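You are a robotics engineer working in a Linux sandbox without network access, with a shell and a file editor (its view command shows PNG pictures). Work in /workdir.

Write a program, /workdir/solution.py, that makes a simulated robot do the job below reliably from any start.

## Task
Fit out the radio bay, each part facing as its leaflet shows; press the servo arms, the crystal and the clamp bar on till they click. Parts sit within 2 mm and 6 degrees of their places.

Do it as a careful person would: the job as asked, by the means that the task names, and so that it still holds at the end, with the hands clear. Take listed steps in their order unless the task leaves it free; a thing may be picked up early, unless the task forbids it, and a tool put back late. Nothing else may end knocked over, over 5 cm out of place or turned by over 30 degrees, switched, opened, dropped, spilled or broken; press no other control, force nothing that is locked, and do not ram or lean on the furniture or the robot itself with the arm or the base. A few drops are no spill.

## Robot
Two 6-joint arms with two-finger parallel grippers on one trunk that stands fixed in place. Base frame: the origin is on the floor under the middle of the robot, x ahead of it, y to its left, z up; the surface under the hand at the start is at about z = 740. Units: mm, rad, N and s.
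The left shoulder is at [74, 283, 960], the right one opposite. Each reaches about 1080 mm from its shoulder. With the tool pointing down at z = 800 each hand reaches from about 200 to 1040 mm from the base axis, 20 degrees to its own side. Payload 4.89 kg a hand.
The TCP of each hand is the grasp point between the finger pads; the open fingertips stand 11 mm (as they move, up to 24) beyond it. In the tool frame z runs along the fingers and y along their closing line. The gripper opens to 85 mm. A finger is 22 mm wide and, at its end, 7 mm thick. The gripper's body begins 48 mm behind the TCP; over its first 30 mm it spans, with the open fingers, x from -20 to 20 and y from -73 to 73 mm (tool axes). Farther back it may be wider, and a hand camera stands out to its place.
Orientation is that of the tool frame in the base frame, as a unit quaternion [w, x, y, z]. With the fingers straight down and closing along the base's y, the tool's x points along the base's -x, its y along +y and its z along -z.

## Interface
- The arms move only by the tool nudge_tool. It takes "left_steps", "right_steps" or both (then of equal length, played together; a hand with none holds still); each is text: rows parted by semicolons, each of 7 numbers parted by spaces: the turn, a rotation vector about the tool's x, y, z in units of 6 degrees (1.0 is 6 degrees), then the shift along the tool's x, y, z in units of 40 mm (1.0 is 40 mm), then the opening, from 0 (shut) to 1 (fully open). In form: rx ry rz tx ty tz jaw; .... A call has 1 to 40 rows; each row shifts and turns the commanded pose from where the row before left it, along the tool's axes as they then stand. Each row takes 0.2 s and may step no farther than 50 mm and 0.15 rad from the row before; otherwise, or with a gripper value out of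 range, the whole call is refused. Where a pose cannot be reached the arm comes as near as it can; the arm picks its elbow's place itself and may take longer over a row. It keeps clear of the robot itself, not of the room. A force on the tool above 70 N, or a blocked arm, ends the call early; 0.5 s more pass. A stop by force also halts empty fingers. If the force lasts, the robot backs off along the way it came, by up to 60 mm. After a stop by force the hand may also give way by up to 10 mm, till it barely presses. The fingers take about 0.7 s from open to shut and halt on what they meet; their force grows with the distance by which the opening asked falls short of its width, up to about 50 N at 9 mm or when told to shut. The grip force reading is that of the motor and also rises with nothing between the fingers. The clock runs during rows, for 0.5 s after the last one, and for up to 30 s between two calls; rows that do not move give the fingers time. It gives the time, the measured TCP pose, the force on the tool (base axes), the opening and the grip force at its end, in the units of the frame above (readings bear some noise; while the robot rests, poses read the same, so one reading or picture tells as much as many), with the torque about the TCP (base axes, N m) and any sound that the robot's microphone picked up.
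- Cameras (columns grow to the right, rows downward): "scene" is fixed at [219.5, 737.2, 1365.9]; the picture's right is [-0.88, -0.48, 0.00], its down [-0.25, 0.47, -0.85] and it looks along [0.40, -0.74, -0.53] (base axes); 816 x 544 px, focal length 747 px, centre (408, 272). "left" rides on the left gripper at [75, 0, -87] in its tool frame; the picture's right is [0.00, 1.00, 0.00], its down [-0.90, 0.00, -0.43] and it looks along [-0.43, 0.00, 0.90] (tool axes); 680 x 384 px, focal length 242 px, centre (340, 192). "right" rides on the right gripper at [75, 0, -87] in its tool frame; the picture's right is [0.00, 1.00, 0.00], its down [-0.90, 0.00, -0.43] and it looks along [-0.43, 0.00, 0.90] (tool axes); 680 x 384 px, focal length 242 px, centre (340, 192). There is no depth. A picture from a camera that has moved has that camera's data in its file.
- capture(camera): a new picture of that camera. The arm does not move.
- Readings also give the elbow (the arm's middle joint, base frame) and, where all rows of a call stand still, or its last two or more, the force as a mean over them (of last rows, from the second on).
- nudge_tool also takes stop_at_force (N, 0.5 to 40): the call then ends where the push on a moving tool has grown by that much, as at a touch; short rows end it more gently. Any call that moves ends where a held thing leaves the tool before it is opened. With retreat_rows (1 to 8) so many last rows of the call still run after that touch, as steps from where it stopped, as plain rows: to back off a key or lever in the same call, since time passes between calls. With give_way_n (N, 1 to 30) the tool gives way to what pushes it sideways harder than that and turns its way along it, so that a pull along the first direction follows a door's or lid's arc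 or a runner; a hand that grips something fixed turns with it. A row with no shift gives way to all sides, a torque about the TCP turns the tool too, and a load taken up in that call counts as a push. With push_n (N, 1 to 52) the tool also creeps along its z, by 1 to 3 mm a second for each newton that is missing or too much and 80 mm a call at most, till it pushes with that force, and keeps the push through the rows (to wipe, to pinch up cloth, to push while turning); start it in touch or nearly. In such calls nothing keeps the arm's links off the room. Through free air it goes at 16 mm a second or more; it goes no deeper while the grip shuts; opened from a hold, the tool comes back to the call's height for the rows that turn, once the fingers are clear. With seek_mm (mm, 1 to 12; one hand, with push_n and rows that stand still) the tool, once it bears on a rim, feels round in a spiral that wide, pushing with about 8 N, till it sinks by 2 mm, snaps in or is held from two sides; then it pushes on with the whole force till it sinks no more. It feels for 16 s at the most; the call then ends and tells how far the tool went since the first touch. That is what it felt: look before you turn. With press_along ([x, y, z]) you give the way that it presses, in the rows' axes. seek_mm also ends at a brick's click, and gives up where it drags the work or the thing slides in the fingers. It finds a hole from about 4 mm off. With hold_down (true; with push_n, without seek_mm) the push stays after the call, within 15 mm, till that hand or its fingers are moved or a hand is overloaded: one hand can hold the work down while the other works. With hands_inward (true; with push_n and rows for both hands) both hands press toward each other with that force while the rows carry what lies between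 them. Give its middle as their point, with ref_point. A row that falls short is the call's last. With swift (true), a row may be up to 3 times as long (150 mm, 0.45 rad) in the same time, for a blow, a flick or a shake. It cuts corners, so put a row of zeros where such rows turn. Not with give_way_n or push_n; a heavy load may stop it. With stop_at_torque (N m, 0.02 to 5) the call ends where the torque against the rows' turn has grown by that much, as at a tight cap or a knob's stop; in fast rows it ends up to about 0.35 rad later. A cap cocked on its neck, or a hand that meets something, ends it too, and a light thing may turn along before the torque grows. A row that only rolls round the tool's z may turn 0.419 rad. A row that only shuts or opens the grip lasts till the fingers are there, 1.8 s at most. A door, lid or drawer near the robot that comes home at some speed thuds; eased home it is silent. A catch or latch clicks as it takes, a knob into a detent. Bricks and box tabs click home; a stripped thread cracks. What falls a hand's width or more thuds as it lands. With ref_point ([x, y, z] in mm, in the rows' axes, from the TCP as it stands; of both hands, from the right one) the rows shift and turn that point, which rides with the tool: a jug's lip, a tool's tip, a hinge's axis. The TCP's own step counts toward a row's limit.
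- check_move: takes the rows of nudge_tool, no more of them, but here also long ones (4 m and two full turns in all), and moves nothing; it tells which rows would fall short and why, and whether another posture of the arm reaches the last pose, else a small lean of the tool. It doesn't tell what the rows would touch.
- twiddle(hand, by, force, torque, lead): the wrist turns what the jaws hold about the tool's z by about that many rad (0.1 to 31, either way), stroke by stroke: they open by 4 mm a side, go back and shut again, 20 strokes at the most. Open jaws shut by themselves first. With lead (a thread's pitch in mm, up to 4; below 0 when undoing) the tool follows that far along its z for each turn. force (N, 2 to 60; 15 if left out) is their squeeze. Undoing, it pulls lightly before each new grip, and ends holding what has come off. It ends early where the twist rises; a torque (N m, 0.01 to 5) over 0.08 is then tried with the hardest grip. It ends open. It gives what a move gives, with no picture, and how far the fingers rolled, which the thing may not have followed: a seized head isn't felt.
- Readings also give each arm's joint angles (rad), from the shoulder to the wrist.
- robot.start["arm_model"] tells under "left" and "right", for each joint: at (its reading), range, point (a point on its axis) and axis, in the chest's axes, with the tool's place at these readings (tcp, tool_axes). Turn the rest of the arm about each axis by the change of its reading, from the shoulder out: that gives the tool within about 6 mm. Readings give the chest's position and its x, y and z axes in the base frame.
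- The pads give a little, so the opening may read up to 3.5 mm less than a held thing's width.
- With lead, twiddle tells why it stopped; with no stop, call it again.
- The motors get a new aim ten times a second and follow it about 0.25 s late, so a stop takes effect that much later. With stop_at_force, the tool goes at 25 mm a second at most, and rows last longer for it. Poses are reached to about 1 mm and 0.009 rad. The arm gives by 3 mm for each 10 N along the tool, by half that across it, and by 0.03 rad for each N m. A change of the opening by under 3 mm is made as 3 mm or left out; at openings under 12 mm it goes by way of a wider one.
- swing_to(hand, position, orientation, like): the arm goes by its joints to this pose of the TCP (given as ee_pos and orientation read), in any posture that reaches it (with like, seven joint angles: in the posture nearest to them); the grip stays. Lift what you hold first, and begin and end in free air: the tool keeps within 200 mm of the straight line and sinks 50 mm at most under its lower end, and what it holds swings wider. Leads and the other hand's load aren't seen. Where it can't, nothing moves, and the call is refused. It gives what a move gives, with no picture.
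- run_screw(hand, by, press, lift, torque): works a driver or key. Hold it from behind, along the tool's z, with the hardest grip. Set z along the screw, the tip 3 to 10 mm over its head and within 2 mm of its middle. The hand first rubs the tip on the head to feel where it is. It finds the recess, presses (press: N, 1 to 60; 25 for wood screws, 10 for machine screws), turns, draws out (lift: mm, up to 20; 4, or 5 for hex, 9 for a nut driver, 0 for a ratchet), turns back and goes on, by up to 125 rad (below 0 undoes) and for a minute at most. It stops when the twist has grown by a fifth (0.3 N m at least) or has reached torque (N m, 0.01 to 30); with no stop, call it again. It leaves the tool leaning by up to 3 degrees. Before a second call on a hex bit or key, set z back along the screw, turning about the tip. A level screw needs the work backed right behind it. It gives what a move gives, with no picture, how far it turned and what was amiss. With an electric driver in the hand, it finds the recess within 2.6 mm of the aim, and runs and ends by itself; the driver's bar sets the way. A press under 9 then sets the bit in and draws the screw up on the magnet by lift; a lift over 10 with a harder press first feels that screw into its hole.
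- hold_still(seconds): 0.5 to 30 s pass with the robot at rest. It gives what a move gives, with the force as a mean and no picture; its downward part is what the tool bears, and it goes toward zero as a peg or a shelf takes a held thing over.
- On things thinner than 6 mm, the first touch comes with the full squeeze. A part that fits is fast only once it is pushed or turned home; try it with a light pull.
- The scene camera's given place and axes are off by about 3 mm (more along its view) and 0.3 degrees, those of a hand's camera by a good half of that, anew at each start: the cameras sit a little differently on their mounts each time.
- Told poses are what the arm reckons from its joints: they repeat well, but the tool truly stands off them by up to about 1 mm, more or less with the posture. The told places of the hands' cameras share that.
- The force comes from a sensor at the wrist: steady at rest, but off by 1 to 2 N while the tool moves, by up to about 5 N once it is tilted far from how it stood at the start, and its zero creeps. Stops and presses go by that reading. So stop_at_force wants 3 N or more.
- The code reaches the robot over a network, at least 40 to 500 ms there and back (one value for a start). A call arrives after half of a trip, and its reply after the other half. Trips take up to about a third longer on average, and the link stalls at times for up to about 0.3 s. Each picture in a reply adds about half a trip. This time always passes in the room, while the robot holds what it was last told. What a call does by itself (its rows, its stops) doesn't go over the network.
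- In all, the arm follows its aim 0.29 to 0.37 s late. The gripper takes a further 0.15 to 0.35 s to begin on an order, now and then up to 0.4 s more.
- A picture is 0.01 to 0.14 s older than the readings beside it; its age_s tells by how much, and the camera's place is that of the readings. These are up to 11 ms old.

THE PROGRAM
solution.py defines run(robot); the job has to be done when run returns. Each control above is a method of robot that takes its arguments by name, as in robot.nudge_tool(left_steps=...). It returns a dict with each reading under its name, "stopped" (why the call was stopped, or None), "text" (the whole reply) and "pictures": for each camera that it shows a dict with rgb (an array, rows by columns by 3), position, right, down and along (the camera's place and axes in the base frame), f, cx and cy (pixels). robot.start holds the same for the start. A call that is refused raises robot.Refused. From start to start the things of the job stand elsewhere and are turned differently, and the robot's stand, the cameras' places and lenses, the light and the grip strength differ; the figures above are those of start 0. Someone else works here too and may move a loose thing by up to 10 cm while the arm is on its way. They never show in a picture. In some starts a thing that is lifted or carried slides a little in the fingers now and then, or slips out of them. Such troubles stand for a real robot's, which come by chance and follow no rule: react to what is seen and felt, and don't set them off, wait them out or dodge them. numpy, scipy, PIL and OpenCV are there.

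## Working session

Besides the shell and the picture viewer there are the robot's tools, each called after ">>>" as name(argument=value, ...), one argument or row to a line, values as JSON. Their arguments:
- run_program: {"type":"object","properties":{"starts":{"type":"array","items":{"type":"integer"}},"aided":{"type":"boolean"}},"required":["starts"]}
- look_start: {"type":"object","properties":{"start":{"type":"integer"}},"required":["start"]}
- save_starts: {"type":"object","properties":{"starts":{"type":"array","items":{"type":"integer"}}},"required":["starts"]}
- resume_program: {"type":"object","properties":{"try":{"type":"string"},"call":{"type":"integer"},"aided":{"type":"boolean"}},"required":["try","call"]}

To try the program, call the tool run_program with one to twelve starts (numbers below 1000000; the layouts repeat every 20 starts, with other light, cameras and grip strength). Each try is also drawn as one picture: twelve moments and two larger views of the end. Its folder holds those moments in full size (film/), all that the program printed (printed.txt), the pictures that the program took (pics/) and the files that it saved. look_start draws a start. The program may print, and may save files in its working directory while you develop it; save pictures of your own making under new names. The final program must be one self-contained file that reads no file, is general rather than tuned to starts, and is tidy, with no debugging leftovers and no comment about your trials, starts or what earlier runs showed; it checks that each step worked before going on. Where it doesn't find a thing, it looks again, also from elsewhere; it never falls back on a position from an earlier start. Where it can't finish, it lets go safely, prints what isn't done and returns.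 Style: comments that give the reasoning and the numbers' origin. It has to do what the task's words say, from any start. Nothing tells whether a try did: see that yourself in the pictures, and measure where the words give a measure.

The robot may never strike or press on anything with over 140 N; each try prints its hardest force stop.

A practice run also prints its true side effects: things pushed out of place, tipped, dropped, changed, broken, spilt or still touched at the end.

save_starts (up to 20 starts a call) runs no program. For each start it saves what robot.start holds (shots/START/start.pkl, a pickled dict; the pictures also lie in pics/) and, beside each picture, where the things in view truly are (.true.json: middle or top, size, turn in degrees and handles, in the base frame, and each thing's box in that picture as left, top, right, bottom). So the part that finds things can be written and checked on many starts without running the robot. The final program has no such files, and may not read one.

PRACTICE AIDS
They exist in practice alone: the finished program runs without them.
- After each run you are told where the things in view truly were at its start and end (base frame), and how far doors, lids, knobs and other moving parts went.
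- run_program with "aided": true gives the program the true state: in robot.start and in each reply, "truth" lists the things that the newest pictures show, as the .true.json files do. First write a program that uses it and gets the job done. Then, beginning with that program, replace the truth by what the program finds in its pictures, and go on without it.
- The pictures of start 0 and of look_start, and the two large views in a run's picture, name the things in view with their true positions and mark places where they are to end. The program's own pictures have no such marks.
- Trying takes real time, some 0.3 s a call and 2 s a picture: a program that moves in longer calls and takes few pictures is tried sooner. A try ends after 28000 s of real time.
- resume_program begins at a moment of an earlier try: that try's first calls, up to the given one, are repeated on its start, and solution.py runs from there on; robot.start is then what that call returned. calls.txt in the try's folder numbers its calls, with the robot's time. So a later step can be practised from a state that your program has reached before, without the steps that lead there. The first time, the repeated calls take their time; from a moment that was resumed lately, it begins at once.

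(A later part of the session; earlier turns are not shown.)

```bash
cd /workdir && cat src/40_hand.py src/50_planning.py
```

```text
# ------------------------------------------------------------------------------------------------
# One arm with its hand and camera
# ------------------------------------------------------------------------------------------------

OPEN = 85.0


class Mishap(Exception):
    """A step went otherwise than planned; the job goes on after a fresh look."""


def between(a, b, step=40.0, angle=8.0):
    """Poses on the straight way from a (left out) to b. The defaults are safely inside a row's
    limits of 50 mm and 0.15 rad."""
    six = twist(inv(a) @ b)
    count = int(max(np.linalg.norm(six[:3]) / step, np.linalg.norm(six[3:]) / angle)) + 1
    return [a @ from_twist(six * (k + 1) / count) for k in range(count)]


class Hand:
    def __init__(self, robot, side):
        self.robot, self.side = robot, side
        self.sign = 1 if side == "left" else -1
        self.park = shift(450, 450 * self.sign, 1050) @ DOWN  # high up at its own side
        self.twin = (PARKED, shift(450, -450 * self.sign, 1050))  # the other arm, when parked
        self.mount, self.white = MOUNT, None
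        self.clicked = False
        self.read(robot.start)
        self.aim, self.jaw = self.pose, OPEN  # what the hand was last told; rows count from there
        self.rests = 1  # how many readings the aim has been checked against
        model = robot.start["arm_model"][side]
        self.turning = [i for i, axis in enumerate(model["axis"]) if any(axis)]
        self.at, self.range, points, self.axes = (np.array(model[key])[self.turning]
                                                  for key in ("at", "range", "point", "axis"))
        self.points = points + robot.start["chest position"]  # the chest's axes are the base's
        self.home = self.pose

    def read(self, reply):
        self.reply = reply
        self.pose = shift(*reply[self.side + "_ee_pos"])
        self.pose[:3, :3] = Rotation.from_quat(np.roll(reply[self.side + "_orientation"], -1)).as_matrix()
        self.gap = reply[self.side + "_finger_gap"]
        self.force = np.array(reply[self.side + "_wrist_force"])
        self.clicked |= "snap" in str(reply.get("heard"))

    def chain(self, joints):
        """The tool's pose at these joint angles, and each joint's point and axis."""
        pose, points, axes = np.eye(4), [], []
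        turns = Rotation.from_rotvec(self.axes * (joints - self.at)[:, None]).as_matrix()
        for point, axis, rotation in zip(self.points, self.axes, turns):
            points.append(apply(pose, point))
            axes.append(pose[:3, :3] @ axis)
            link = shift(*(point - rotation @ point))
            link[:3, :3] = rotation
            pose = pose @ link
        return pose @ self.home, np.array(points), np.array(axes)

    def solve(self, goal, margin=0.02):
        """Joint angles for a pose in the posture of the start (elbow up, wrist down), or None.
        margin (rad) is kept from the joints' ends and from the stretched arm."""
        joints = self.at.copy()
        for _ in range(30):
            pose, points, axes = self.chain(joints)
            miss = np.r_[goal[:3, 3] - pose[:3, 3], np.radians(rotvec(goal @ inv(pose)))]
            if np.linalg.norm(miss * [1, 1, 1, 200, 200, 200]) < 0.5:
                joints[5] = np.radians(wrap(np.degrees(joints[5])))
                inside = (joints > self.range[:, 0] + margin) & (joints < self.range[:, 1] - margin)
                return joints if inside.all() and joints[2] > 0.1 + 2 * margin and np.sin(joints[4]) > 0.3 else None
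            jacobian = np.vstack([np.cross(axes, pose[:3, 3] - points).T, axes.T])
            step = np.linalg.lstsq(jacobian, miss, rcond=None)[0]
            joints += step / max(1.0, np.abs(step[:5]).max() / 0.4)
        return None

    def limb(self, tool, joints):
        """Balls (x, y, z, radius) that enclose forearm and wrist."""
        line = [*self.chain(joints)[1][2:5], apply(tool, [0, 0, -242])]
        return np.array([[*(a + k * (b - a)), 62] for a, b in zip(line, line[1:]) for k in (0.25, 0.5, 0.75, 1)])

    def follow(self, poses, settle=0, **options):
        """Plays poses as rows, then stands still for some rows. Tells whether all were played."""
        rows = []
        for pose in list(poses) + [None] * settle:
            six = np.zeros(6) if pose is None else twist(inv(self.aim) @ pose)
            rows.append(" ".join("%.5f" % v for v in (*six[3:] / 6, *six[:3] / 40, self.jaw / OPEN)))
            self.aim = self.aim @ from_twist(six)
        for k in range(0, len(rows), 40):
            self.read(self.robot.nudge_tool(**{self.side + "_steps": ";".join(rows[k:k + 40])}, **options))
            if self.reply["stopped"] or "push_n" in options or "give_way_n" in options:
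                self.aim, self.rests = self.pose, 0
            if self.reply["stopped"]:
                return False
        return True

    def go(self, poses, **options):
        """A move through free air. Each reading at rest strays by about 0.3 mm from the aim, so
        after a touch has left the aim in doubt, it is drawn to the running mean of the readings."""
        if not self.follow(poses, 2, **options):
            raise Mishap("the %s hand was stopped: %s" % (self.side, self.reply["stopped"]))
        off = twist(inv(self.aim) @ self.pose)
        self.rests = 1 if np.linalg.norm(off[:3]) > 2 else min(self.rests + 1, 4)
        self.aim = self.aim @ from_twist(off / self.rests)

    def move(self, goal, step=40.0, **options):
        self.go(between(self.aim, goal, step), **options)

    def lower(self, goal, force, **options):
        """Goes toward a pose till it meets that force. Tells whether it did."""
        return not self.follow(between(self.aim, goal, 3.0), stop_at_force=force, **options)

    def push(self, force, **options):
        """Presses straight down."""
        self.follow([], 4, push_n=force, press_along=[float(-v) for v in self.aim[2, :3]], **options)
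        if not self.reply["stopped"]:  # the aim stays sunk by what arm and pads give: 0.47 mm a newton
            self.aim = shift(z=-0.47 * max(self.force[2], 0)) @ self.pose

    def grip(self, gap):
        """Sets the opening; a row that does nothing else lasts till the fingers are there."""
        self.jaw = min(gap, OPEN)
        self.follow([], 1)

    def look(self):
        reply = self.robot.capture(camera=self.side)
        self.clicked |= "snap" in str(reply.get("heard"))
        picture = reply["pictures"][self.side]
        if self.white is None:  # the exposure stays the same, and the first view is mostly table
            self.white = table_colour(picture["rgb"])
        # The camera's axes are told more finely than the tool's, its place less well than the TCP.
        tool = camera_pose(picture) @ inv(MOUNT)
        tool[:3, 3] = self.pose[:3, 3]
        return View(picture, tool @ self.mount, self.white, tool, self.gap)

    def calibrate(self, views):
        """The camera sits a millimetre or two off its told place; the pads in its views show how."""
        fixed = [copy(view) for view in views]
        for view in fixed:
            view.pose, view.fingers = MOUNT, (view.fingers[0], np.eye(4))
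        pads, _ = fit(fixed, fixed[0].fingers[0], np.eye(4), [1.5, 1.5, 1.5, 0, 0, 0])
        self.mount = inv(pads) @ MOUNT
        for view in views:
            view.pose = view.tool @ self.mount


# ------------------------------------------------------------------------------------------------
# Planning: which hand takes a part how, and where it goes
# ------------------------------------------------------------------------------------------------

CRUISE = TABLE + 95  # all that stands within the work is lower: the posts are 83 mm high
UP = np.array([0.0, 0.0, 1.0])

# Balls (x, y, z, radius; tool frame) round the gripper's body, its camera and the box at its back.
BODY = np.array([(0, 0, z, 46) for z in range(-100, -240, -30)]
                + [(80, 0, -98, 26), (55, 0, -105, 24), (-40, 0, -92, 22), (-40, 0, -120, 22)], float)


@lru_cache(None)
def finger_balls(gap):
    """Points along the edges of the fingers, as balls whose radius is the room to leave."""
    solids = gripper(gap).solids[:-1]
    return np.vstack([np.insert(s.edges[::2 if s.paint == BLACK else 5, :3], 3, 0.9 if s.paint == BLACK else 2, axis=1)
                      for s in solids])


def moved(pose, balls):
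    return np.column_stack([apply(pose, balls[:, :3]), balls[:, 3]])


def is_clear(balls, things):
    """Whether balls keep off the table and the things."""
    if (balls[:, 2] - balls[:, 3]).min() < TABLE:
        return False
    for shape, pose in things:
        points, radii = apply(inv(pose), balls[:, :3]), balls[:, 3]
        near = ((points > shape.low - radii[:, None]) & (points < shape.high + radii[:, None])).all(1)
        if near.any() and (shape.distance(points[near]) < radii[near]).any():
            return False
    return True


def lowest(tool, gap, load=None):
    """The height of the hand's lowest point; load is the held shape and its pose in the tool."""
    balls = moved(tool, np.vstack([finger_balls(round(gap)), BODY]))
    heights = balls[:, 2] - balls[:, 3]
    return min(heights.min(), apply(tool @ load[1], load[0].corners)[:, 2].min()) if load else heights.min()


def raised(tool, gap, load=None):
    return shift(z=max(0.0, CRUISE - lowest(tool, gap, load))) @ tool


def backed(tool, gap):
    """The tool drawn back along its axis till it is above everything."""
    return tool @ shift(z=max(0.0, CRUISE - lowest(tool, gap)) / tool[2, 2])


def can_stand(hand, tool, gap, things, margin=0.15):
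    """Whether an arm reaches this pose and the way to it with its body clear of the things."""
    things = things + [hand.twin]
    for pose in (tool, raised(tool, gap), backed(tool, gap)):
        joints = hand.solve(pose, margin) if is_clear(moved(pose, BODY), things) else None
        if joints is None or not is_clear(hand.limb(pose, joints), things):
            return False
    return True


def upward(pose):
    """The part's own axis, with its sign, that points most nearly up."""
    axis = np.abs(pose[2, :3]).argmax()
    return np.eye(3)[axis] * np.sign(pose[2, axis])


def levelled(pose):
    """The least turn of a pose that lays it flat."""
    top = pose[:3, :3] @ upward(pose)
    return turn(*Rotation.align_vectors([UP], [top])[0].as_rotvec(degrees=True)) @ pose


def best_grasp(shape, hold, top, tilt, settings):
    """The tool's pose on a part, coming from its side top, tilted about the pinch, and the opening
    to come with. The fingers must be clear in all settings (pose of the part, things round it).
    Of the shifts that allow this, the one that puts most of the pads on the part is taken."""
    pinch = np.eye(3)[hold.axis]
    base = np.eye(4)
    base[:3, :3] = np.column_stack([np.cross(top, pinch), pinch, -top])
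    base = shift(*hold.centre) @ base @ turn(y=tilt)
    tips = fingertip(hold.width)
    base = base @ shift(z=min(10, np.abs(base[:3, 2]) @ hold.half) - tips)
    face = apply(inv(base), hold.face)
    shifts = [(np.mean((np.abs(face[:, 0] - x) < PAD_WIDTH / 2 + 0.2) & (face[:, 2] < tips + z + 0.01))
               - 0.004 * np.hypot(x, z), x, z) for x in range(-12, 13, 2) for z in np.arange(0, -18, -1.0)]
    for cover, x, z in sorted(shifts, reverse=True):
        grasp = base @ shift(x, 0, z)
        if cover < 0.2:
            return None
        for gap in (hold.width + 12, hold.width + 7):
            if all(is_clear(moved(pose @ grasp, finger_balls(round(width))), things + extra)
                   for pose, things in settings for width, extra in ((hold.width, []), (gap, [(shape, pose)]))):
                return grasp, gap
    return None


@dataclass
class Move:
    hand: Hand
    hold: Hold
    grasp: np.ndarray  # the tool in the part's frame
    gap: float  # the opening on the way in and out
    goal: np.ndarray  # where the part goes: on the table, or for a final move, from its seat
    final: bool = False


class Planner:
    """Plans the next move of one part, given all other things."""

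    def __init__(self, hands, kind, seat, things):
        self.hands, self.kind, self.seat, self.things = hands, kind, seat, things

    def plan(self, pose):
        return self.fitting(pose) or self.turning(pose) or self.shifting(pose)

    def takers(self, pose, grasp, gap, toward):
        """The hands and rolls that can take this grasp, the hand on that side first."""
        for hand in sorted(self.hands, key=lambda hand: -hand.sign * toward):
            for rolled in (grasp, grasp @ turn(z=180)):
                if can_stand(hand, pose @ rolled, gap, self.things):
                    yield hand, rolled

    def fitting(self, pose):
        """Straight into its place, with the hand as upright as can be."""
        hold = self.kind.holds[0]
        for tilt in (0, -12, 12, -24, 24) if upward(pose)[2] > 0 else ():
            moves = []
            for yaw in self.kind.yaws:
                seat = self.seat @ turn(z=yaw)
                found = best_grasp(self.kind.shape, hold, UP, tilt, [(pose, self.things), (seat, self.things)])
                for hand, grasp in self.takers(pose, *found, pose[1, 3] + 2 * seat[1, 3]) if found else ():
                    if can_stand(hand, seat @ grasp, found[1], self.things):
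                        moves.append(Move(hand, hold, grasp, found[1], turn(z=yaw), True))
            if moves:  # with the camera on the robot's side, it sees more of the bay; then the least turn
                return min(moves, key=lambda m: (m.hand is not moves[0].hand, (self.seat @ m.goal @ m.grasp)[0, 0] > 0,
                                                 apart(pose, self.seat @ m.goal)[1]))
        return None

    def turning(self, pose):
        """A quarter turn toward upright: the hand leans one way to take the part and the other
        way to set it down."""
        shape, top = self.kind.shape, upward(pose)
        for hold in self.kind.holds[::-1] if top[2] <= 0 else ():
            pinch = np.eye(3)[hold.axis]
            for sense in (1, -1):
                new_top = sense * np.cross(top, pinch)
                if top[hold.axis] or new_top[2] <= top[2]:
                    continue
                rest = turn(*Rotation.align_vectors([UP], [new_top])[0].as_rotvec(degrees=True))
                for tilt in (45, 52, 38):
                    trial = laid(shape, rest, np.r_[0, 0, TABLE], 0)
                    found = best_grasp(shape, hold, top, -sense * tilt, [(pose, self.things), (trial, [])])
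                    for hand, grasp in self.takers(pose, *found, pose[1, 3]) if found else ():
                        for goal in self.landings(hand, pose, rest, grasp, found[1]):
                            return Move(hand, hold, grasp, found[1], goal)
        return None

    def shifting(self, pose):
        """As it lies, to a free spot from where it can go on."""
        shape, top = self.kind.shape, upward(pose)
        rest = levelled(pose)
        for tilt in (0, -20, 20, -40, 40):
            for hold in self.kind.holds:
                found = None if top[hold.axis] else best_grasp(
                    shape, hold, top, tilt, [(pose, self.things), (laid(shape, rest, np.r_[0, 0, TABLE], 0), [])])
                for hand, grasp in self.takers(pose, *found, pose[1, 3]) if found else ():
                    for goal in islice(self.landings(hand, pose, rest, grasp, found[1]), 16):
                        if self.fitting(goal) or self.turning(goal):
                            return Move(hand, hold, grasp, found[1], goal)
        return None

    def landings(self, hand, pose, rest, grasp, gap):
        """Poses on free table where this hand can set the part down, the easiest first."""
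        was = heading((pose @ grasp)[:3, 1])
        for spot in self.spots(pose):
            goals = [laid(self.kind.shape, rest, spot, yaw) for yaw in range(0, 360, 45)]
            for goal in sorted(goals, key=lambda goal: abs(wrap(heading((goal @ grasp)[:3, 1]) - was))):
                fingers = moved(goal @ grasp, finger_balls(round(gap)))
                if is_clear(fingers, self.things) and can_stand(hand, goal @ grasp, gap, self.things):
                    yield goal

    def spots(self, pose):
        """Roomy spots in the middle of the table, which both arms reach."""
        grid = np.array([(x, y, TABLE) for x in range(380, 701, 20) for y in range(-240, 281, 20)], float)
        room = np.min([shape.distance(apply(inv(at), grid + 3 * UP)) for shape, at in self.things], axis=0)
        merit = np.minimum(room, 110) - 0.08 * np.linalg.norm(grid - pose[:3, 3], axis=1) - 0.08 * np.abs(grid[:, 1])
        merit[room < self.kind.shape.radius + 20] = -np.inf
        for _ in range(6):
            if merit.max() > -np.inf:
                spot = grid[merit.argmax()]
                merit[np.linalg.norm(grid - spot, axis=1) < 90] = -np.inf
                yield spot
```

```bash
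cd /workdir && cat src/60_job.py
```

```text
# ------------------------------------------------------------------------------------------------
# The job
# ------------------------------------------------------------------------------------------------

# Where each hand looks from: x, y to its own side, z, lean toward the leaflet, yaw. The first
# three see the whole table and stay high enough over a leaflet that isn't found yet; the others
# look from elsewhere, and closer, for what is still missing.
STATIONS = [(470, 205, 985, 0, 0), (730, 205, 985, 0, 0), (560, 150, 1000, 35, 0)]
MORE_STATIONS = [(340, 300, 930, 0, 0), (560, 330, 930, 0, -40), (800, 300, 930, 0, -70), (780, 40, 960, 0, 0),
                 (600, 0, 930, 0, 40), (400, 40, 930, 0, 0)]
ATTEMPTS = 8  # for each place


@dataclass(eq=False)
class Part:
    kind: Kind
    pose: np.ndarray


class Job:
    def __init__(self, robot):
        self.hands = [Hand(robot, "left"), Hand(robot, "right")]
        self.places = leaflet_steps()
        self.bay = None
        self.fixtures, self.fences, self.loose = [], [(TRUNK, np.eye(4))], []
        self.hand = None  # the one at work; the other is parked
        self.part = self.move = None  # what it carries, and by which plan
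        self.gripped = self.held = None  # that part's pose in the tool: as it was taken, and now

    # ---- What is known

    def things(self, but=None):
        things = self.fixtures + [(p.kind.shape, p.pose) for p in self.loose if p is not but]
        if self.bay is not None:
            things += [(p.kind.shape, self.bay @ p.found) for p in self.places if p.found is not None and p is not but]
            things += [(BAY, self.bay)] if but is not BAY else []
        return things

    def scene(self, view, but):
        """The things that a view may show besides one, with the carried part where it now is."""
        if self.part:
            self.part.pose = view.tool @ self.held
        return self.things(but)

    def seat(self, place):
        return self.bay @ (place.host.found @ place.seat if place.host else place.seat)

    def offset(self, place, pose):
        """Shift and turn of a part from its seat."""
        return min((twist(inv(self.seat(place) @ turn(z=yaw)) @ pose) for yaw in place.kind.yaws), key=lambda six: abs(six[5]))

    def clicked(self):
        """Whether a click was heard since the work on this place began."""
        return any(hand.clicked for hand in self.hands)

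    def load(self):
        return (self.part.kind.shape, self.held) if self.part else None

    def planner(self, part, place):
        return Planner(self.hands, part.kind, self.seat(place), self.things(part) + self.fences)

    # ---- Getting about

    def use(self, hand):
        """Parks the other arm."""
        for other in self.hands:
            if other is not hand and apart(other.aim, other.park)[0] > 20:
                self.travel(other, other.park)
        self.hand = hand

    def route(self, hand, poses):
        """Straight legs through these poses, above everything. The hand turns as its joints would,
        so that the wrist never runs into the end of its range."""
        path, gap, things = [], max(hand.jaw, hand.gap), self.things(self.part) + self.fences + [hand.twin]
        for a, b in zip(poses, poses[1:]):
            first, last = hand.solve(a, -0.02), hand.solve(b)
            if first is None or last is None:
                return None
            count = int(max(apart(a, b)[0] / 40, np.degrees(np.abs(last - first).max()) / 7)) + 1
            for share in np.arange(1, count) / count:
                pose = hand.chain(first + share * (last - first))[0]
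                pose[:3, 3] = a[:3, 3] + share * (b[:3, 3] - a[:3, 3])
                path.append(raised(pose, gap, self.load()))
            path.append(b)
        balls = np.vstack([finger_balls(round(gap)), BODY])
        for pose in path:
            joints = hand.solve(pose, -0.02)
            if joints is None or not is_clear(np.vstack([moved(pose, balls), hand.limb(pose, joints)]), things):
                return None
        return path

    def travel(self, hand, goal):
        """Up, and over to a pose that is above everything. If the straight way isn't clear, wider
        and wider detours are tried."""
        start, dice = raised(hand.aim, max(hand.jaw, hand.gap), self.load()), np.random.default_rng(0)
        for spread in np.linspace(0, 1, 100) ** 0.5:
            corners = [shift(*spread * dice.uniform([-250, -100, 0], [200, 100, 150])) @ pose for pose in (start, goal)]
            path = self.route(hand, [start, *corners, goal])
            if path:
                note("detour", spread) if spread else None
                path = [hand.aim, start, *path]
                return hand.go([pose for a, b in zip(path, path[1:]) if max(apart(a, b)) > 0.01 for pose in between(a, b, 48)])
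        raise Mishap("there is no clear way for the %s hand" % hand.side)

    # ---- Looking

    def survey(self, stations):
        """Looks over the table with both hands and finds everything anew."""
        self.bay, self.loose, views = None, [], []
        del self.fixtures[1:]  # only the leaflet stands high enough to be in the way
        for hand in sorted(self.hands, key=lambda hand: hand is not self.hand):
            self.use(hand)
            hand.jaw, own = OPEN, []
            for x, y, z, lean, yaw in stations:
                station = shift(x, 35 + y * hand.sign, z) @ turn(z=yaw * hand.sign) @ turn(y=-lean) @ DOWN
                if can_stand(hand, station, OPEN, self.things() + self.fences):
                    self.travel(hand, station)
                    own.append(hand.look())
            if hand.mount is MOUNT:
                hand.calibrate(own)
            views += own
        self.find_all(views)

    def find_all(self, views):
        self.fixtures = [(LEAFLET, find_leaflet([view for view in views if view.pose[0, 3] > 430]))]
        self.bay = next(iter(find(views, bay_kind, 1, self.things())), None)
        if self.bay is None:
            raise Mishap("the bay isn't found")
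        for pose in find(views, tray_kind, 1, self.things()):
            self.fixtures.append((TRAY, pose))
            self.fences[1:] = [(BEYOND_TRAY, shift(*pose[:3, 3]))]
        for pose in find(views, board_kind, 1, self.things()):
            self.read_board(views, pose)
        place = next(place for place in self.places if place.found is None)
        pose, mark = track(views, place.kind.shape, self.seat(place), self.things(), 1, 10)
        if mark > SURE or self.clicked():  # a mishap has left the part in its place
            self.loose.append(Part(place.kind, pose))
        for kind in (bar, servo, receiver, pack, crystal, arm):
            count = sum(p.kind is kind and p.found is None for p in self.places) - sum(p.kind is kind for p in self.loose)
            self.loose += [Part(kind, pose) for pose in find(views, kind, count, self.things() + self.fences)]

    def read_board(self, views, pose):
        """The board looks the same end for end; the arms on its pegs and the bar tell how it lies."""
        homes = [(arm, shift(x, 0, 19.9)) for x in PEG_XS] + [(bar, shift(BLOCK_X, 0, 18.1))]
        trials = []
        for board in (pose, pose @ turn(z=180)):
            things = self.things() + [(BOARD, board)]
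            found = [(kind, *track(views, kind.shape, board @ home, things, 4, 4)) for kind, home in homes]
            trials.append(((board, found), sum(mark for _, _, mark in found)))
        board, found = best(trials)[0]
        self.fixtures.append((BOARD, board))
        self.loose += [Part(kind, at) for kind, at, mark in found if mark > 0.2]

    def sight_part(self, part, views):
        """Corrects a loose part's pose by close views. Tells whether it is about where it was."""
        kind, shape, things, was = part.kind, part.kind.shape, self.things(part), part.pose
        pose, mark = weighed(kind, track(views, shape, was, things), things)
        trials = [(pose, mark + 0.06), weighed(kind, track(views, shape, spun(shape, pose, 180), things), things)]
        if mark < CLEAN:  # another reading has to be clearly better, hence the 0.06
            trials += [locate(views, kind, middle(shape, was)[:2], things), propped(views, kind, pose, things)]
        part.pose = best(trials)[0]
        note("sight", part.kind.name, [t[1] for t in trials], twist(inv(was) @ part.pose))
        if quality(views[-1:], shape, part.pose, things) < LIKELY:
            raise Mishap("the %s isn't where it was" % kind.name)
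        distance, angle = apart(was, part.pose)
        return distance < 8 and angle < 12

    def sight_bay(self, view, place):
        """Corrects the bay's pose by a view, most exactly at one place. Tells how far it was off."""
        was, trials = self.bay, []
        for guess in (was, search([view], BAY, [was], [110, 110, 0, 0, 0, 25], rounds=6)[0]):
            if not trials or max(apart(guess, was)) > 4:
                self.bay = guess
                trials.append(track([view], BAY, guess, self.scene(view, BAY), 4, 2))
        self.bay, mark = best(trials)
        if mark < LIKELY:
            self.bay = was
            raise Mishap("the bay isn't where it was")
        # With height and tilt free, the outline fits best, but the camera judges distance to 2 mm
        # only. So the bay is then slid along the line of sight to the place till it stands on the table.
        free, _ = fit([view], BAY, self.bay, [2, 2, 2, 0.3, 0.3, 1], self.scene(view, BAY), (4, 2.5, 2, 2))
        rim = apply(inv(self.bay) @ self.seat(place), [0, 0, place.kind.entry])
        self.bay = shift(*view.on_level(view.project(apply(free, rim)), TABLE + rim[2])) @ turn(z=heading(free[:3, 0])) @ shift(*-rim)
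        note("bay", [t[1] for t in trials], twist(inv(was) @ self.bay))
        return np.linalg.norm(apply(self.bay, BAY.corners) - apply(was, BAY.corners), axis=1).max()

    def sight_held(self, view, lifted=True):
        """Corrects the pose of the part in the fingers. One view can't tell a shift along the pads
        from one in height. But while the part still stands, its height is known, and once it is
        lifted, it slides downward only. An arm can also roll on its round hub, by up to 13 degrees,
        where a blade meets the pad."""
        self.check_grip()
        kind, view = self.part.kind, view.shaded()
        pose, things = view.tool @ self.gripped, self.things(self.part)
        slack = [0.3, 0.4, 2.5, 0.3, 0.6] if lifted else [1.0, 0.4, 0.2, 0.3, 0.7]
        guesses = [pose] + [shift(z=-z) @ pose for z in (3, 6, 9) if lifted and z < kind.shape.high[2] / 2]
        guesses += [spun(kind.shape, pose, roll) for roll in (-9, 9) if kind is arm]
        trials = []
        for guess in guesses:
            found, _ = fit([view], kind.shape, guess, slack + [4 if kind is arm else 0.4], things, (4, 2.5, 2, 2), levelled(view.tool))
            trials.append((found, quality([view], kind.shape, found, things) - 0.03 * bool(trials)))
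        self.held = inv(view.tool) @ best(trials)[0]
        note("held", [t[1] for t in trials], middle(kind.shape, self.held) - middle(kind.shape, self.gripped), rotvec(self.held @ inv(self.gripped)))

    def sight_work(self, place):
        """Measures the carried part, the bay and the part's host in one picture, so that the errors
        of camera and arm cancel. Tells how far the bay was off."""
        view = self.hand.look()
        self.sight_held(view)
        off, host = self.sight_bay(view, place), place.host
        if host:  # it has nearly a millimetre of play in its own place
            pose, _ = fit([view], host.kind.shape, self.bay @ host.found, [0.7, 0.7, 0, 0, 0, 0.7], self.scene(view, host), (4, 2.5, 2, 2))
            host.found = inv(self.bay) @ pose
        return off

    def inspect(self, part, place):
        """Measures a part that was left in a place. Tells whether it sits and faces as it should,
        by the task's limits less what the measuring can be off."""
        self.hand.grip(60)
        view, shape = self.hand.look(), part.kind.shape
        home = inv(self.bay) @ part.pose
        self.sight_bay(view, place)
        view, things = view.shaded(), self.things(part)
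        guesses = [spun(shape, self.bay @ home, yaw) for yaw in ((0, -10, 10) if part.kind is arm else (0,))]
        fits = [fit([view], shape, guess, [1, 1, 0.3, 1, 1, 4], things, (5, 3, 2, 2))[0] for guess in guesses]
        part.pose, mark = best([(pose, quality([view], shape, pose, things)) for pose in fits])
        facing = len(part.kind.yaws) > 1 or mark > quality([view], shape, spun(shape, part.pose, 180), things)
        off = self.offset(place, part.pose)
        note("place", part.kind.name, mark, facing, off)
        return mark > LIKELY and facing and np.linalg.norm(off[:3]) < 1.8 and np.linalg.norm(off[3:5]) < 4, off[5]

    # ---- Handling

    def holds(self, width):
        """The pads give by up to 3.5 mm."""
        return -3.5 < self.hand.gap - width < 1.5

    def check_grip(self):
        if not self.holds(self.move.hold.width):
            raise Mishap("the %s has slipped" % self.part.kind.name)

    def approach(self, part, place):
        """Plans a part's next move and brings the hand above it."""
        self.move = move = self.planner(part, place).plan(part.pose)
        if move is None:
            raise Mishap("there is no way to take the %s" % part.kind.name)
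        note("plan", part.kind.name, move.hand.side, move.final, move.gap, part.pose[:3, 3], (part.pose @ move.grasp)[:3, 2], move.goal[:3, 3])
        self.use(move.hand)
        self.hand.jaw = move.gap
        self.travel(self.hand, backed(part.pose @ move.grasp, move.gap))

    def take(self, part, place):
        """Looks at a part from above everything and again from close by, since it may have been
        moved meanwhile, and lifts it."""
        for _ in range(4):
            self.approach(part, place)
            hand, move = self.hand, self.move
            views = [hand.look()]
            if self.sight_part(part, views):
                hand.move(part.pose @ move.grasp @ shift(z=-35), stop_at_force=8)
                if self.sight_part(part, views + [hand.look()]):
                    break
        else:
            raise Mishap("the %s doesn't stay put" % part.kind.name)
        tool = part.pose @ move.grasp
        hand.go(between(hand.aim, tool @ shift(z=-28)) + [tool], stop_at_force=6)
        hand.grip(0)
        if not self.holds(move.hold.width):
            hand.grip(max(move.gap, hand.gap + 6))
            raise Mishap("the fingers have missed the %s" % part.kind.name)
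        self.part, self.held = part, inv(hand.pose) @ part.pose
        self.held[1, 3] = inv(move.grasp)[1, 3]  # the fingers have centred it
        if move.final:
            self.gripped = self.held
            self.sight_held(hand.look(), lifted=False)
            self.gripped = self.held
        hand.move(shift(z=15) @ hand.aim, step=8)
        self.check_grip()

    def back_off(self):
        self.hand.move(backed(self.hand.pose @ shift(z=-30), self.hand.jaw))

    def let_go(self, pose):
        self.hand.grip(max(self.move.gap - 2, self.hand.gap + 4))
        self.part.pose, self.part = pose, None
        self.back_off()

    def set_down(self, goal):
        """The last stretch goes by feel, as the part may have slid."""
        hand, tool = self.hand, goal @ inv(self.held)
        self.travel(hand, raised(tool, hand.gap, self.load()))
        hand.move(shift(z=15) @ tool, stop_at_force=8)
        hand.lower(shift(z=-5) @ tool, 4)
        self.let_go(goal)

    def tool_over(self, place, height):
        return shift(z=height) @ self.seat(place) @ self.move.goal @ inv(self.held)

    def hover(self, place):
        """Brings the part just over the rim of its place, by a look from above everything and one
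        from close by."""
        hand, entry = self.hand, place.kind.entry
        for _ in range(4):
            self.travel(hand, raised(self.tool_over(place, entry + 6), hand.gap, self.load()))
            if self.sight_work(place) < 12:
                hand.move(self.tool_over(place, entry + 6), stop_at_force=6)
                if self.sight_work(place) < 5:
                    return hand.move(self.tool_over(place, entry + 3), stop_at_force=6)
        raise Mishap("the bay doesn't stay put")

    def is_in(self, place):
        """Whether the carried part is past the rim, which holds it up by 3.5 mm at the least."""
        self.sight_work(place)
        off = self.offset(place, self.hand.pose @ self.held)
        note("in?", off, self.hand.force)
        return off[2] < max(2.3, place.kind.entry / 2) and np.linalg.norm(off[:2]) < 3

    def insert(self, place):
        """Lowers the part into its place, giving way to the chamfers; on the rim it feels round."""
        hand = self.hand
        for _ in range(3):
            self.hover(place)
            touched = hand.lower(self.tool_over(place, -2), 10, give_way_n=2)
            if self.clicked() or self.is_in(place):
                return
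            if touched:
                hand.push(10, seek_mm=4)
                if self.clicked() or self.is_in(place):
                    return
            hand.move(shift(z=place.kind.entry + 3) @ hand.pose)
        raise Mishap("the %s doesn't go in" % place.kind.name)

    def straighten(self, part, place):
        """Turns an arm on its shaft, which is possible only before the click."""
        hand, grasp = self.hand, self.move.grasp
        pose = flattened(part.pose, self.seat(place))
        hand.jaw = self.move.gap
        hand.move(pose @ grasp @ shift(z=-15), stop_at_force=6)
        hand.move(pose @ grasp, stop_at_force=6)
        hand.grip(0)
        part.pose = spun(ARM, pose, -self.offset(place, pose)[5])
        hand.follow(between(hand.aim, part.pose @ grasp), 2)
        hand.grip(self.move.gap)
        self.back_off()

    def press(self, part):
        """Presses on a part's top, harder and harder till a click is heard. Between the pads it
        would slide from some 25 N on, so the shut fingertips do it."""
        hand = self.hand
        hand.grip(0)
        top = apply(part.pose, [0, 0, part.kind.shape.high[2]])
        tips = shift(*top - hand.aim[:3, 3]) @ hand.aim @ shift(z=-fingertip(0))
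        hand.move(shift(z=6) @ tips, stop_at_force=6)
        hand.lower(shift(z=-3) @ tips, 5)
        for force in (20, 30, 40, 52):
            if not self.clicked():
                hand.push(force)
                note("pushed", force, hand.force, hand.pose[2, 3], self.clicked())
        self.back_off()

    def secure(self, part, place):
        """Checks a part that lies in its place, sets it straight and presses it home if it has to
        click. Tells whether the place is now filled; if not, the part has to come out again."""
        kind = place.kind
        sits, yaw = self.inspect(part, place)
        for _ in range(3):
            if kind is arm and sits and abs(yaw) > 2.5 and not self.clicked():
                self.straighten(part, place)
                sits, yaw = self.inspect(part, place)
        for _ in range(2):
            if kind.clicks and sits and abs(yaw) < 4 and not self.clicked():
                self.press(part)
                sits, yaw = self.inspect(part, place)
        good = sits and abs(yaw) < 5
        if self.clicked() if kind.clicks else good:  # what has clicked stays: a pull would lift its host
            place.found = inv(self.bay) @ (flattened(part.pose, self.seat(place)) if good else self.seat(place))
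            place.checked = good
            self.loose.remove(part)
        return place.found is not None

    def choose(self, place):
        """The part to use next: one that is in the way on the bay, else one that needs no turning."""
        def merit(part):
            move = self.planner(part, place).plan(part.pose)
            on_bay = (np.abs(apply(inv(self.bay), middle(part.kind.shape, part.pose))[:2]) < BAY.high[:2]).all()
            return on_bay, move is not None, bool(move and move.final)

        parts = [part for part in self.loose if part.kind is place.kind]
        if not parts:
            raise Mishap("no %s is found" % place.kind.name)
        return max(parts, key=merit)

    def fill(self, place):
        """Moves a part, by way of the table if it has to be turned or handed over, into a place."""
        part = self.choose(place)
        if np.linalg.norm(self.offset(place, part.pose)[:3]) < 3 or self.clicked():
            self.approach(part, place)
            if self.secure(part, place):
                return
        for _ in range(6):
            self.take(part, place)
            if self.move.final:
                break
            self.set_down(self.move.goal)
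        else:
            raise Mishap("the %s can't be brought upright" % place.kind.name)
        self.insert(place)
        self.let_go(self.seat(place) @ self.move.goal)
        if not self.secure(part, place):
            raise Mishap("the %s isn't home" % place.kind.name)

    def recover(self, place):
        """Frees the hand after a mishap: what it still holds goes down on free table, or failing
        that, on what is under it."""
        hand = self.hand
        if self.part and hand.gap > 3 and not self.clicked():
            with suppress(Mishap):
                pose = hand.pose @ self.held
                for goal in self.planner(self.part, place).landings(hand, pose, levelled(pose), inv(self.held), self.move.gap):
                    return self.set_down(goal)
            if self.part and hand.gap > 3:
                hand.lower(shift(z=TABLE - lowest(hand.pose, hand.gap, self.load())) @ hand.pose, 4)
        with suppress(Mishap):
            if self.part:
                self.let_go(self.part.pose)
            elif lowest(hand.pose, hand.gap) < CRUISE - 5:
                self.back_off()

    def work(self):
        fresh = False
        for place in self.places:
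            for hand in self.hands:
                hand.clicked = False
            for attempt in range(ATTEMPTS):
                try:
                    if not fresh:
                        self.survey(STATIONS + (MORE_STATIONS if attempt > 1 else []))
                        note("survey", [(p.kind.name, p.pose[:3, 3].round().tolist(), upward(p.pose).tolist()) for p in self.loose])
                    fresh = True
                    self.fill(place)
                except Mishap as mishap:
                    print("Trouble with a %s: %s." % (place.kind.name, mishap))
                    self.recover(place)
                    fresh = False
                if place.found is not None:
                    break
            else:
                return


def run(robot):
    job = Job(robot)
    job.work()
    with suppress(Mishap):
        job.use(None)
    missing = [place.kind.name for place in job.places if not place.checked]
    print("Not done: " + ", ".join(missing) if missing else "The radio bay is fitted out.")
```

```bash
cd /workdir && cat dev/tail.py dev/drop.py dev/lib.py dev/sub.py dev/build.sh dev/two.sh dev/both.sh; ls dev runs | head -150
```

```text
# ---- development only
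import pickle, time, sys
np.set_printoptions(precision=2, suppress=True, linewidth=220)
CLOCK = [0.0, 0]; NOTES = []
def note(*a):
    def f(x):
        if isinstance(x, (float, np.floating)): return "%.2f" % x
        if isinstance(x, (list, tuple)): return "[" + " ".join(f(v) for v in x) + "]"
        return str(x)
    NOTES.append(" ".join(["#%d %.0fs" % (CLOCK[1], CLOCK[0])] + [f(x) for x in a]))
_print = print
def print(*a):
    note("PRINT", *a); _print('#%d' % CLOCK[1], *[str(x)[:100] for x in a])
JOB, SNAP = [], {}
NAMES_ = {id(v): k for k, v in list(globals().items()) if isinstance(v, (Shape, Kind))}
def snapshot(j, by):
    m = j.move
    return dict(by=by, bay=j.bay, found=[p.found for p in j.places], loose=[(NAMES_[id(p.kind)], p.pose.copy()) for p in j.loose],
        fixtures=[(NAMES_[id(a)], b) for a, b in j.fixtures], part=j.loose.index(j.part) if j.part in j.loose else None,
        held=None if j.held is None else j.held.copy(), gripped=j.gripped,
        move=m and dict(grasp=m.grasp, gap=m.gap, goal=m.goal, final=m.final, width=m.hold.width), mount=j.hand.mount, white=j.hand.white)
_init = Job.__init__
def _hook(s, robot): _init(s, robot); JOB.append(s)
Job.__init__ = _hook
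class Recorder:
    def __init__(s, robot): s.robot, s.start, s.log, s.Refused = robot, robot.start, [], robot.Refused
    def __getattr__(s, name):
        def call(**kw):
            r = getattr(s.robot, name)(**kw)
            if name == "capture" and JOB: SNAP[len(s.log)] = snapshot(JOB[0], sys._getframe(2).f_code.co_name)
            CLOCK[0] = r.get("t", CLOCK[0])
            q = dict(r)
            if q.get("pictures"): q["pictures"] = {k: dict(p, rgb=cv2.imencode(".png", p["rgb"])[1]) for k, p in q["pictures"].items()}
            s.log.append((name, kw, q)); CLOCK[1] = len(s.log) - 1
            if r.get("heard"): note("HEARD", r["heard"])
            return r
        return call
_run = run
def run(robot):
    rec = Recorder(robot)
    try: _run(rec)
    finally:
        pickle.dump((robot.start, rec.log), open("log.pkl", "wb")); pickle.dump(SNAP, open("snap.pkl", "wb")); open("notes.txt", "w").write("\n".join(NOTES) + "\n")


# ---- development only: drops
DROP_KINDS = None
_travel = Job.travel
DICE = []; DROPPED = []
def travel(job, hand, goal):
    place = next((p for p in job.places if p.found is None), None)
    if not DICE: DICE.append(np.random.default_rng(int(abs(hand.robot.start["left_ee_pos"][0]) * 10)))
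    if job.part and job.move.final and place not in DROPPED and (DROP_KINDS is None or place.kind.name in DROP_KINDS):
        DROPPED.append(place); go = hand.go
        def broken(poses, **kw):
            n = max(1, min(len(poses), int(round(DICE[0].uniform(0.25, 1.05) * len(poses)))))
            hand.follow(poses[:n]); hand.grip(hand.gap + 8); note("DROP", place.kind.name, hand.pose[:3, 3]); hand.grip(0)
            raise Mishap("dropped on purpose")
        hand.go = broken
        try: return _travel(job, hand, goal)
        finally: del hand.go
    return _travel(job, hand, goal)
Job.travel = travel
ATTEMPTS = 5
import sys,pickle,glob,json,time; sys.path.insert(0,'/workdir/dev')
for _f in sorted(glob.glob('/workdir/src/[0-9]*.py')): exec(compile(open(_f).read(),_f,'exec'))
from mont import mont
np.set_printoptions(precision=2,suppress=True,linewidth=170)
class FakeRobot:
    def __init__(s,k): s.start=pickle.load(open('/workdir/shots/%d/start.pkl'%k,'rb'))
def wire(im,v,shape,T,scale,col=(0,255,0)):
    px=v.project(apply(T,shape.edges[:,:3]))
    for p in px: cv2.circle(im,tuple(((p+.5)*scale).astype(int)),1,col,-1)
SURV=sorted(glob.glob('/workdir/runs/009_*')+glob.glob('/workdir/runs/010_*'))
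def bgr(rgb): return np.ascontiguousarray(rgb[:,:,::-1])
def mkview(side,o,c,white=None,mount=MOUNT):
    pic=c['pictures'][side]
    tool=camera_pose(pic)@inv(MOUNT); tool[:3,3]=o[side+'_ee_pos']
    v=View(pic,tool@mount,table_colour(pic['rgb']) if white is None else white,tool,o[side+'_finger_gap']); v.rgb=pic['rgb']; v.truth=c.get('truth')
    return v
NAMES={'radio bay':BAY,'standard servo':SERVO,'radio receiver':RECEIVER,'receiver pack':PACK,'servo arm':ARM,'receiver crystal':CRYSTAL,'clamp bar':BAR,'small parts board':BOARD}
def true_pose(t):
    c=t['centre']; n=t['name']
    if n=='receiver crystal' and t['tilt']>45:
        return shift(*c[:2],c[2]+.5)@turn(z=t['yaw'])@turn(y=-t['tilt'])@shift(z=-11.5)
    z={'servo arm':759.9,'clamp bar':758.1}.get(n,740) if t['foot_top_z'][0]<765 else t['foot_top_z'][0]
    return shift(c[0],c[1],z)@turn(z=t['yaw'])
def true_things(truth): return [(t['name'],NAMES[t['name']],true_pose(t)) for t in truth if t['name'] in NAMES]
def overlay(v,things,scale=5,pad=12,edges=True,box_=None,reach=2,others=[]):
    im=cv2.resize(np.ascontiguousarray(v.rgb[:,:,::-1]),None,fx=scale,fy=scale,interpolation=cv2.INTER_CUBIC)
    allp=[]
    for i,(sh,T) in enumerate(things):
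        pts,ww_,px,n,a,b=outline(v,sh,T,things[:i]+things[i+1:]+others); allp.append(px)
        if not len(px): continue
        m,w=find_edges(v,px,n,a,b,reach)
        for p,q,ww in zip(px,px+m[:,None]*n,w):
            cv2.circle(im,tuple(((p+.5)*scale).astype(int)),1,(0,255,0),-1)
            if edges and ww>.3: cv2.circle(im,tuple(((q+.5)*scale).astype(int)),1,(255,0,255),-1)
    allp=np.vstack(allp)
    if box_ is None:
        if not len(allp): return im[:10,:10]
        lo=np.maximum(allp.min(0)-pad,0); hi=allp.max(0)+pad
    else: lo,hi=np.array(box_[:2]),np.array(box_[2:])
    lo=(lo*scale).astype(int); hi=(hi*scale).astype(int)
    return im[lo[1]:hi[1],lo[0]:hi[0]]
TN={'bay':'radio bay','board':'small parts board','tray':'green scrap tray','servo':'standard servo','receiver':'radio receiver','pack':'receiver pack','crystal':'receiver crystal','arm':'servo arm','bar':'clamp bar'}
def load_survey(tag,calib=True):
    d=[x for x in SURV if x[-3:]==tag][0]
    st,log=pickle.load(open(d+'/log.pkl','rb'))
    white={s:table_colour(c['pictures'][s]['rgb']) for n,s,o,c in log if n=='A'}
    mount={}
    for n,s,o,c in log:
        if n=='A':
            v=mkview(s,o,c,white[s]); pose,sh=fit([v],v.fingers[0],v.tool,[1.5,1.5,1.5,.01,.01,.01]); mount[s]=inv(pose)@v.pose if calib else MOUNT
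            load_survey.cal[s]=(twist(inv(v.tool)@pose)[:3],sh)
    V=[mkview(s,o,c,white[s],mount[s]) for n,s,o,c in log]
    TR=list({(t['name'],tuple(t['centre'])):t for t in st['truth']+[t for l in log[:6] for t in l[3]['truth']]}.values())
    return V,TR,log
load_survey.cal={}
class Run:
    def __init__(s,tag):
        s.dir=sorted(glob.glob("/workdir/runs/*%s/log.pkl"%tag))[-1][:-8]
        s.start,s.log=pickle.load(open(s.dir+'/log.pkl','rb')); s.notes=open(s.dir+'/notes.txt').read().split('\n'); s.cal={}
    def reading(s,i):
        while s.log[i][0]=='capture': i-=1
        return s.log[i][2]
    def pic(s,i):
        side=s.log[i][1]['camera']; p=dict(s.log[i][2]['pictures'][side]); p['rgb']=cv2.imdecode(p['rgb'],1); return side,p
    def raw(s,i,white=None,mount=MOUNT):
        side,p=s.pic(i); return mkview(side,s.reading(i),dict(pictures={side:p},truth=s.log[i][2].get('truth')),white,mount)
    def view(s,i):
        side=s.log[i][1]['camera']
        if side not in s.cal:
            ids=[k for k,l in enumerate(s.log) if l[0]=='capture' and l[1]['camera']==side][:3]
            w=s.raw(ids[0]).white; h=Hand.__new__(Hand); h.calibrate([s.raw(k,w) for k in ids]); s.cal[side]=(w,h.mount)
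        return s.raw(i,*s.cal[side])
    def tool(s,i,side):
        h=Hand.__new__(Hand); h.side=side; h.clicked=False; h.read(s.reading(i)); return h
    def show(s,a,b,name=None):
        for i in range(a,min(b,len(s.log))):
            n,kw,r=s.log[i]
            if n=='capture':
                side=kw['camera']; h=s.tool(i,side); out='%d look %s'%(i,side[0])
                ts=[t for t in r.get('truth') or [] if (name or 'zzz') in t['name']]
                if ts:
                    t=min(ts,key=lambda t:np.linalg.norm(t['centre']-h.pose[:3,3])); out+=' true %s yaw %s tilt %s intool %s'%(t['centre'],t['yaw'],t['tilt'],apply(inv(h.pose),t['centre']))
            else:
                side='left' if 'left_steps' in kw else 'right'; h=s.tool(i,side)
                out='%d %s rows %d %s -> %s F %s gap %.1f %s'%(i,side[0],len(kw[side+'_steps'].split(';')),{k[:8]:v for k,v in kw.items() if 'steps' not in k and k!='press_along'},h.pose[:3,3],h.force,h.gap,(r['stopped'] or '')[14:110])
            print(out)
            for l in s.notes:
                if l.startswith('#%d '%i): print('      ',l[:170])
    def crop(s,i,box=(230,110,450,330),scale=2):
        im=bgr(s.pic(i)[1]['rgb'])[box[1]:box[3],box[0]:box[2]]; im=cv2.resize(im,None,fx=scale,fy=scale,interpolation=cv2.INTER_CUBIC)
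        cv2.putText(im,str(i),(3,14),0,.5,(0,255,0),1); return im
TRUE_NAME={'servo':'standard servo','receiver':'radio receiver','pack':'receiver pack','crystal':'receiver crystal','servo arm':'servo arm','clamp bar':'clamp bar'}
def snap_job(r,i):
    """the job as it stood at picture i, and the view"""
    if not hasattr(r,'S'): r.S=pickle.load(open(r.dir+'/snap.pkl','rb'))
    s=r.S[i]; G=globals(); j=Job.__new__(Job); j.places=leaflet_steps(); j.bay=s['bay']
    for p,f in zip(j.places,s['found']): p.found=f
    j.fixtures=[(G[n],p) for n,p in s['fixtures']]; j.fences=[(TRUNK,np.eye(4))]; j.loose=[Part(G[n if n!='kind' else 'arm'],p.copy()) for n,p in s['loose']]
    j.part=None if s['part'] is None else j.loose[s['part']]; j.held=s['held']; j.gripped=s.get('gripped'); j.hands=[]; j.snap=s
    return j,r.raw(i,s['white'],s['mount'])
def true_near(r,i,name,at):
    ts=[t for t in r.log[i][2].get('truth') or [] if t['name']==TRUE_NAME.get(name,name)]
    return min(ts,key=lambda t:np.linalg.norm(t['centre']-at)) if ts else None
def note(*a): pass
def sub(f,a,b):
    f='/workdir/src/'+[x for x in __import__('os').listdir('/workdir/src') if x.startswith(str(f))][0]
    s=open(f).read(); assert s.count(a)==1,(f,s.count(a),a); open(f,'w').write(s.replace(a,b))
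def swap(f,a,b,new):
    f='/workdir/src/'+[x for x in __import__('os').listdir('/workdir/src') if x.startswith(str(f))][0]
    s=open(f).read(); i=s.index(a); j=s.index(b,i+1) if b else len(s); open(f,'w').write(s[:i]+new+s[j:])
#!/bin/bash
# usage: build.sh tail.py [tail2.py]  -> solution.py = src/* + tails
cd /workdir; cat src/[0-9]*.py "$@" > solution.py; python -m py_compile solution.py && wc -l solution.py
#!/bin/bash
# usage: two.sh script "args a" "args b"
export OMP_NUM_THREADS=1 OPENBLAS_NUM_THREADS=1
cd /workdir; python $1 $2 > /tmp/a.txt 2>&1 & python $1 $3 > /tmp/b.txt 2>&1; wait; cat /tmp/a.txt /tmp/b.txt
#!/bin/bash
export OMP_NUM_THREADS=1 OPENBLAS_NUM_THREADS=1
cd /workdir
python $1 100 101 102 103 rt4 105 106 107 108 109 > /tmp/a.txt 2>&1 & python $1 110 111 112 113 114 115 116 117 118 119 > /tmp/b.txt 2>&1; wait; cat /tmp/a.txt /tmp/b.txt
dev:
base0.py
base1.py
both.sh
build.sh
colours.pkl
common.py
dimfit.py
dims.json
drop.py
exp1.py
exp2.py
exp3.py
exp4.py
expbase.py
fit005.pkl
held.pkl
heldlist.pkl
lib.py
m1.png
m2.png
mkheld.py
models_p.py
mont.py
pics.py
pr.sh
rect.py
show.py
snap.py
solution_012.py
src_012
sub.py
t1.py
t10.py
t11.py
t12.py
t13.py
t14.py
t15.py
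t16.py
t17.py
t18.py
t19.py
t2.py
t20.py
t21.py
t22.py
t23.py
t24.py
t25.py
t3.py
t4.py
t5.py
t6.py
t7.py
t8.py
t9.py
tail.py
two.sh

runs:
002_start2
003_start2
004_start2
005_start2
006_start2
007_start2
008_start2
009_start100
009_start101
009_start102
009_start103
009_start105
009_start106
009_start107
009_start108
009_start109
009_start4
010_start110
010_start111
010_start112
010_start113
010_start114
010_start115
010_start116
010_start117
010_start118
010_start119
011_start200
012_start201
012_start202
012_start203
012_start204
012_start205
012_start206
012_start207
012_start208
012_start209
012_start210
013_start202
014_start202
014_start204
014_start207
014_start211
014_start212
014_start213
015_start214
015_start215
015_start216
015_start217
015_start218
015_start219
016_start220
016_start221
016_start222
016_start223
```

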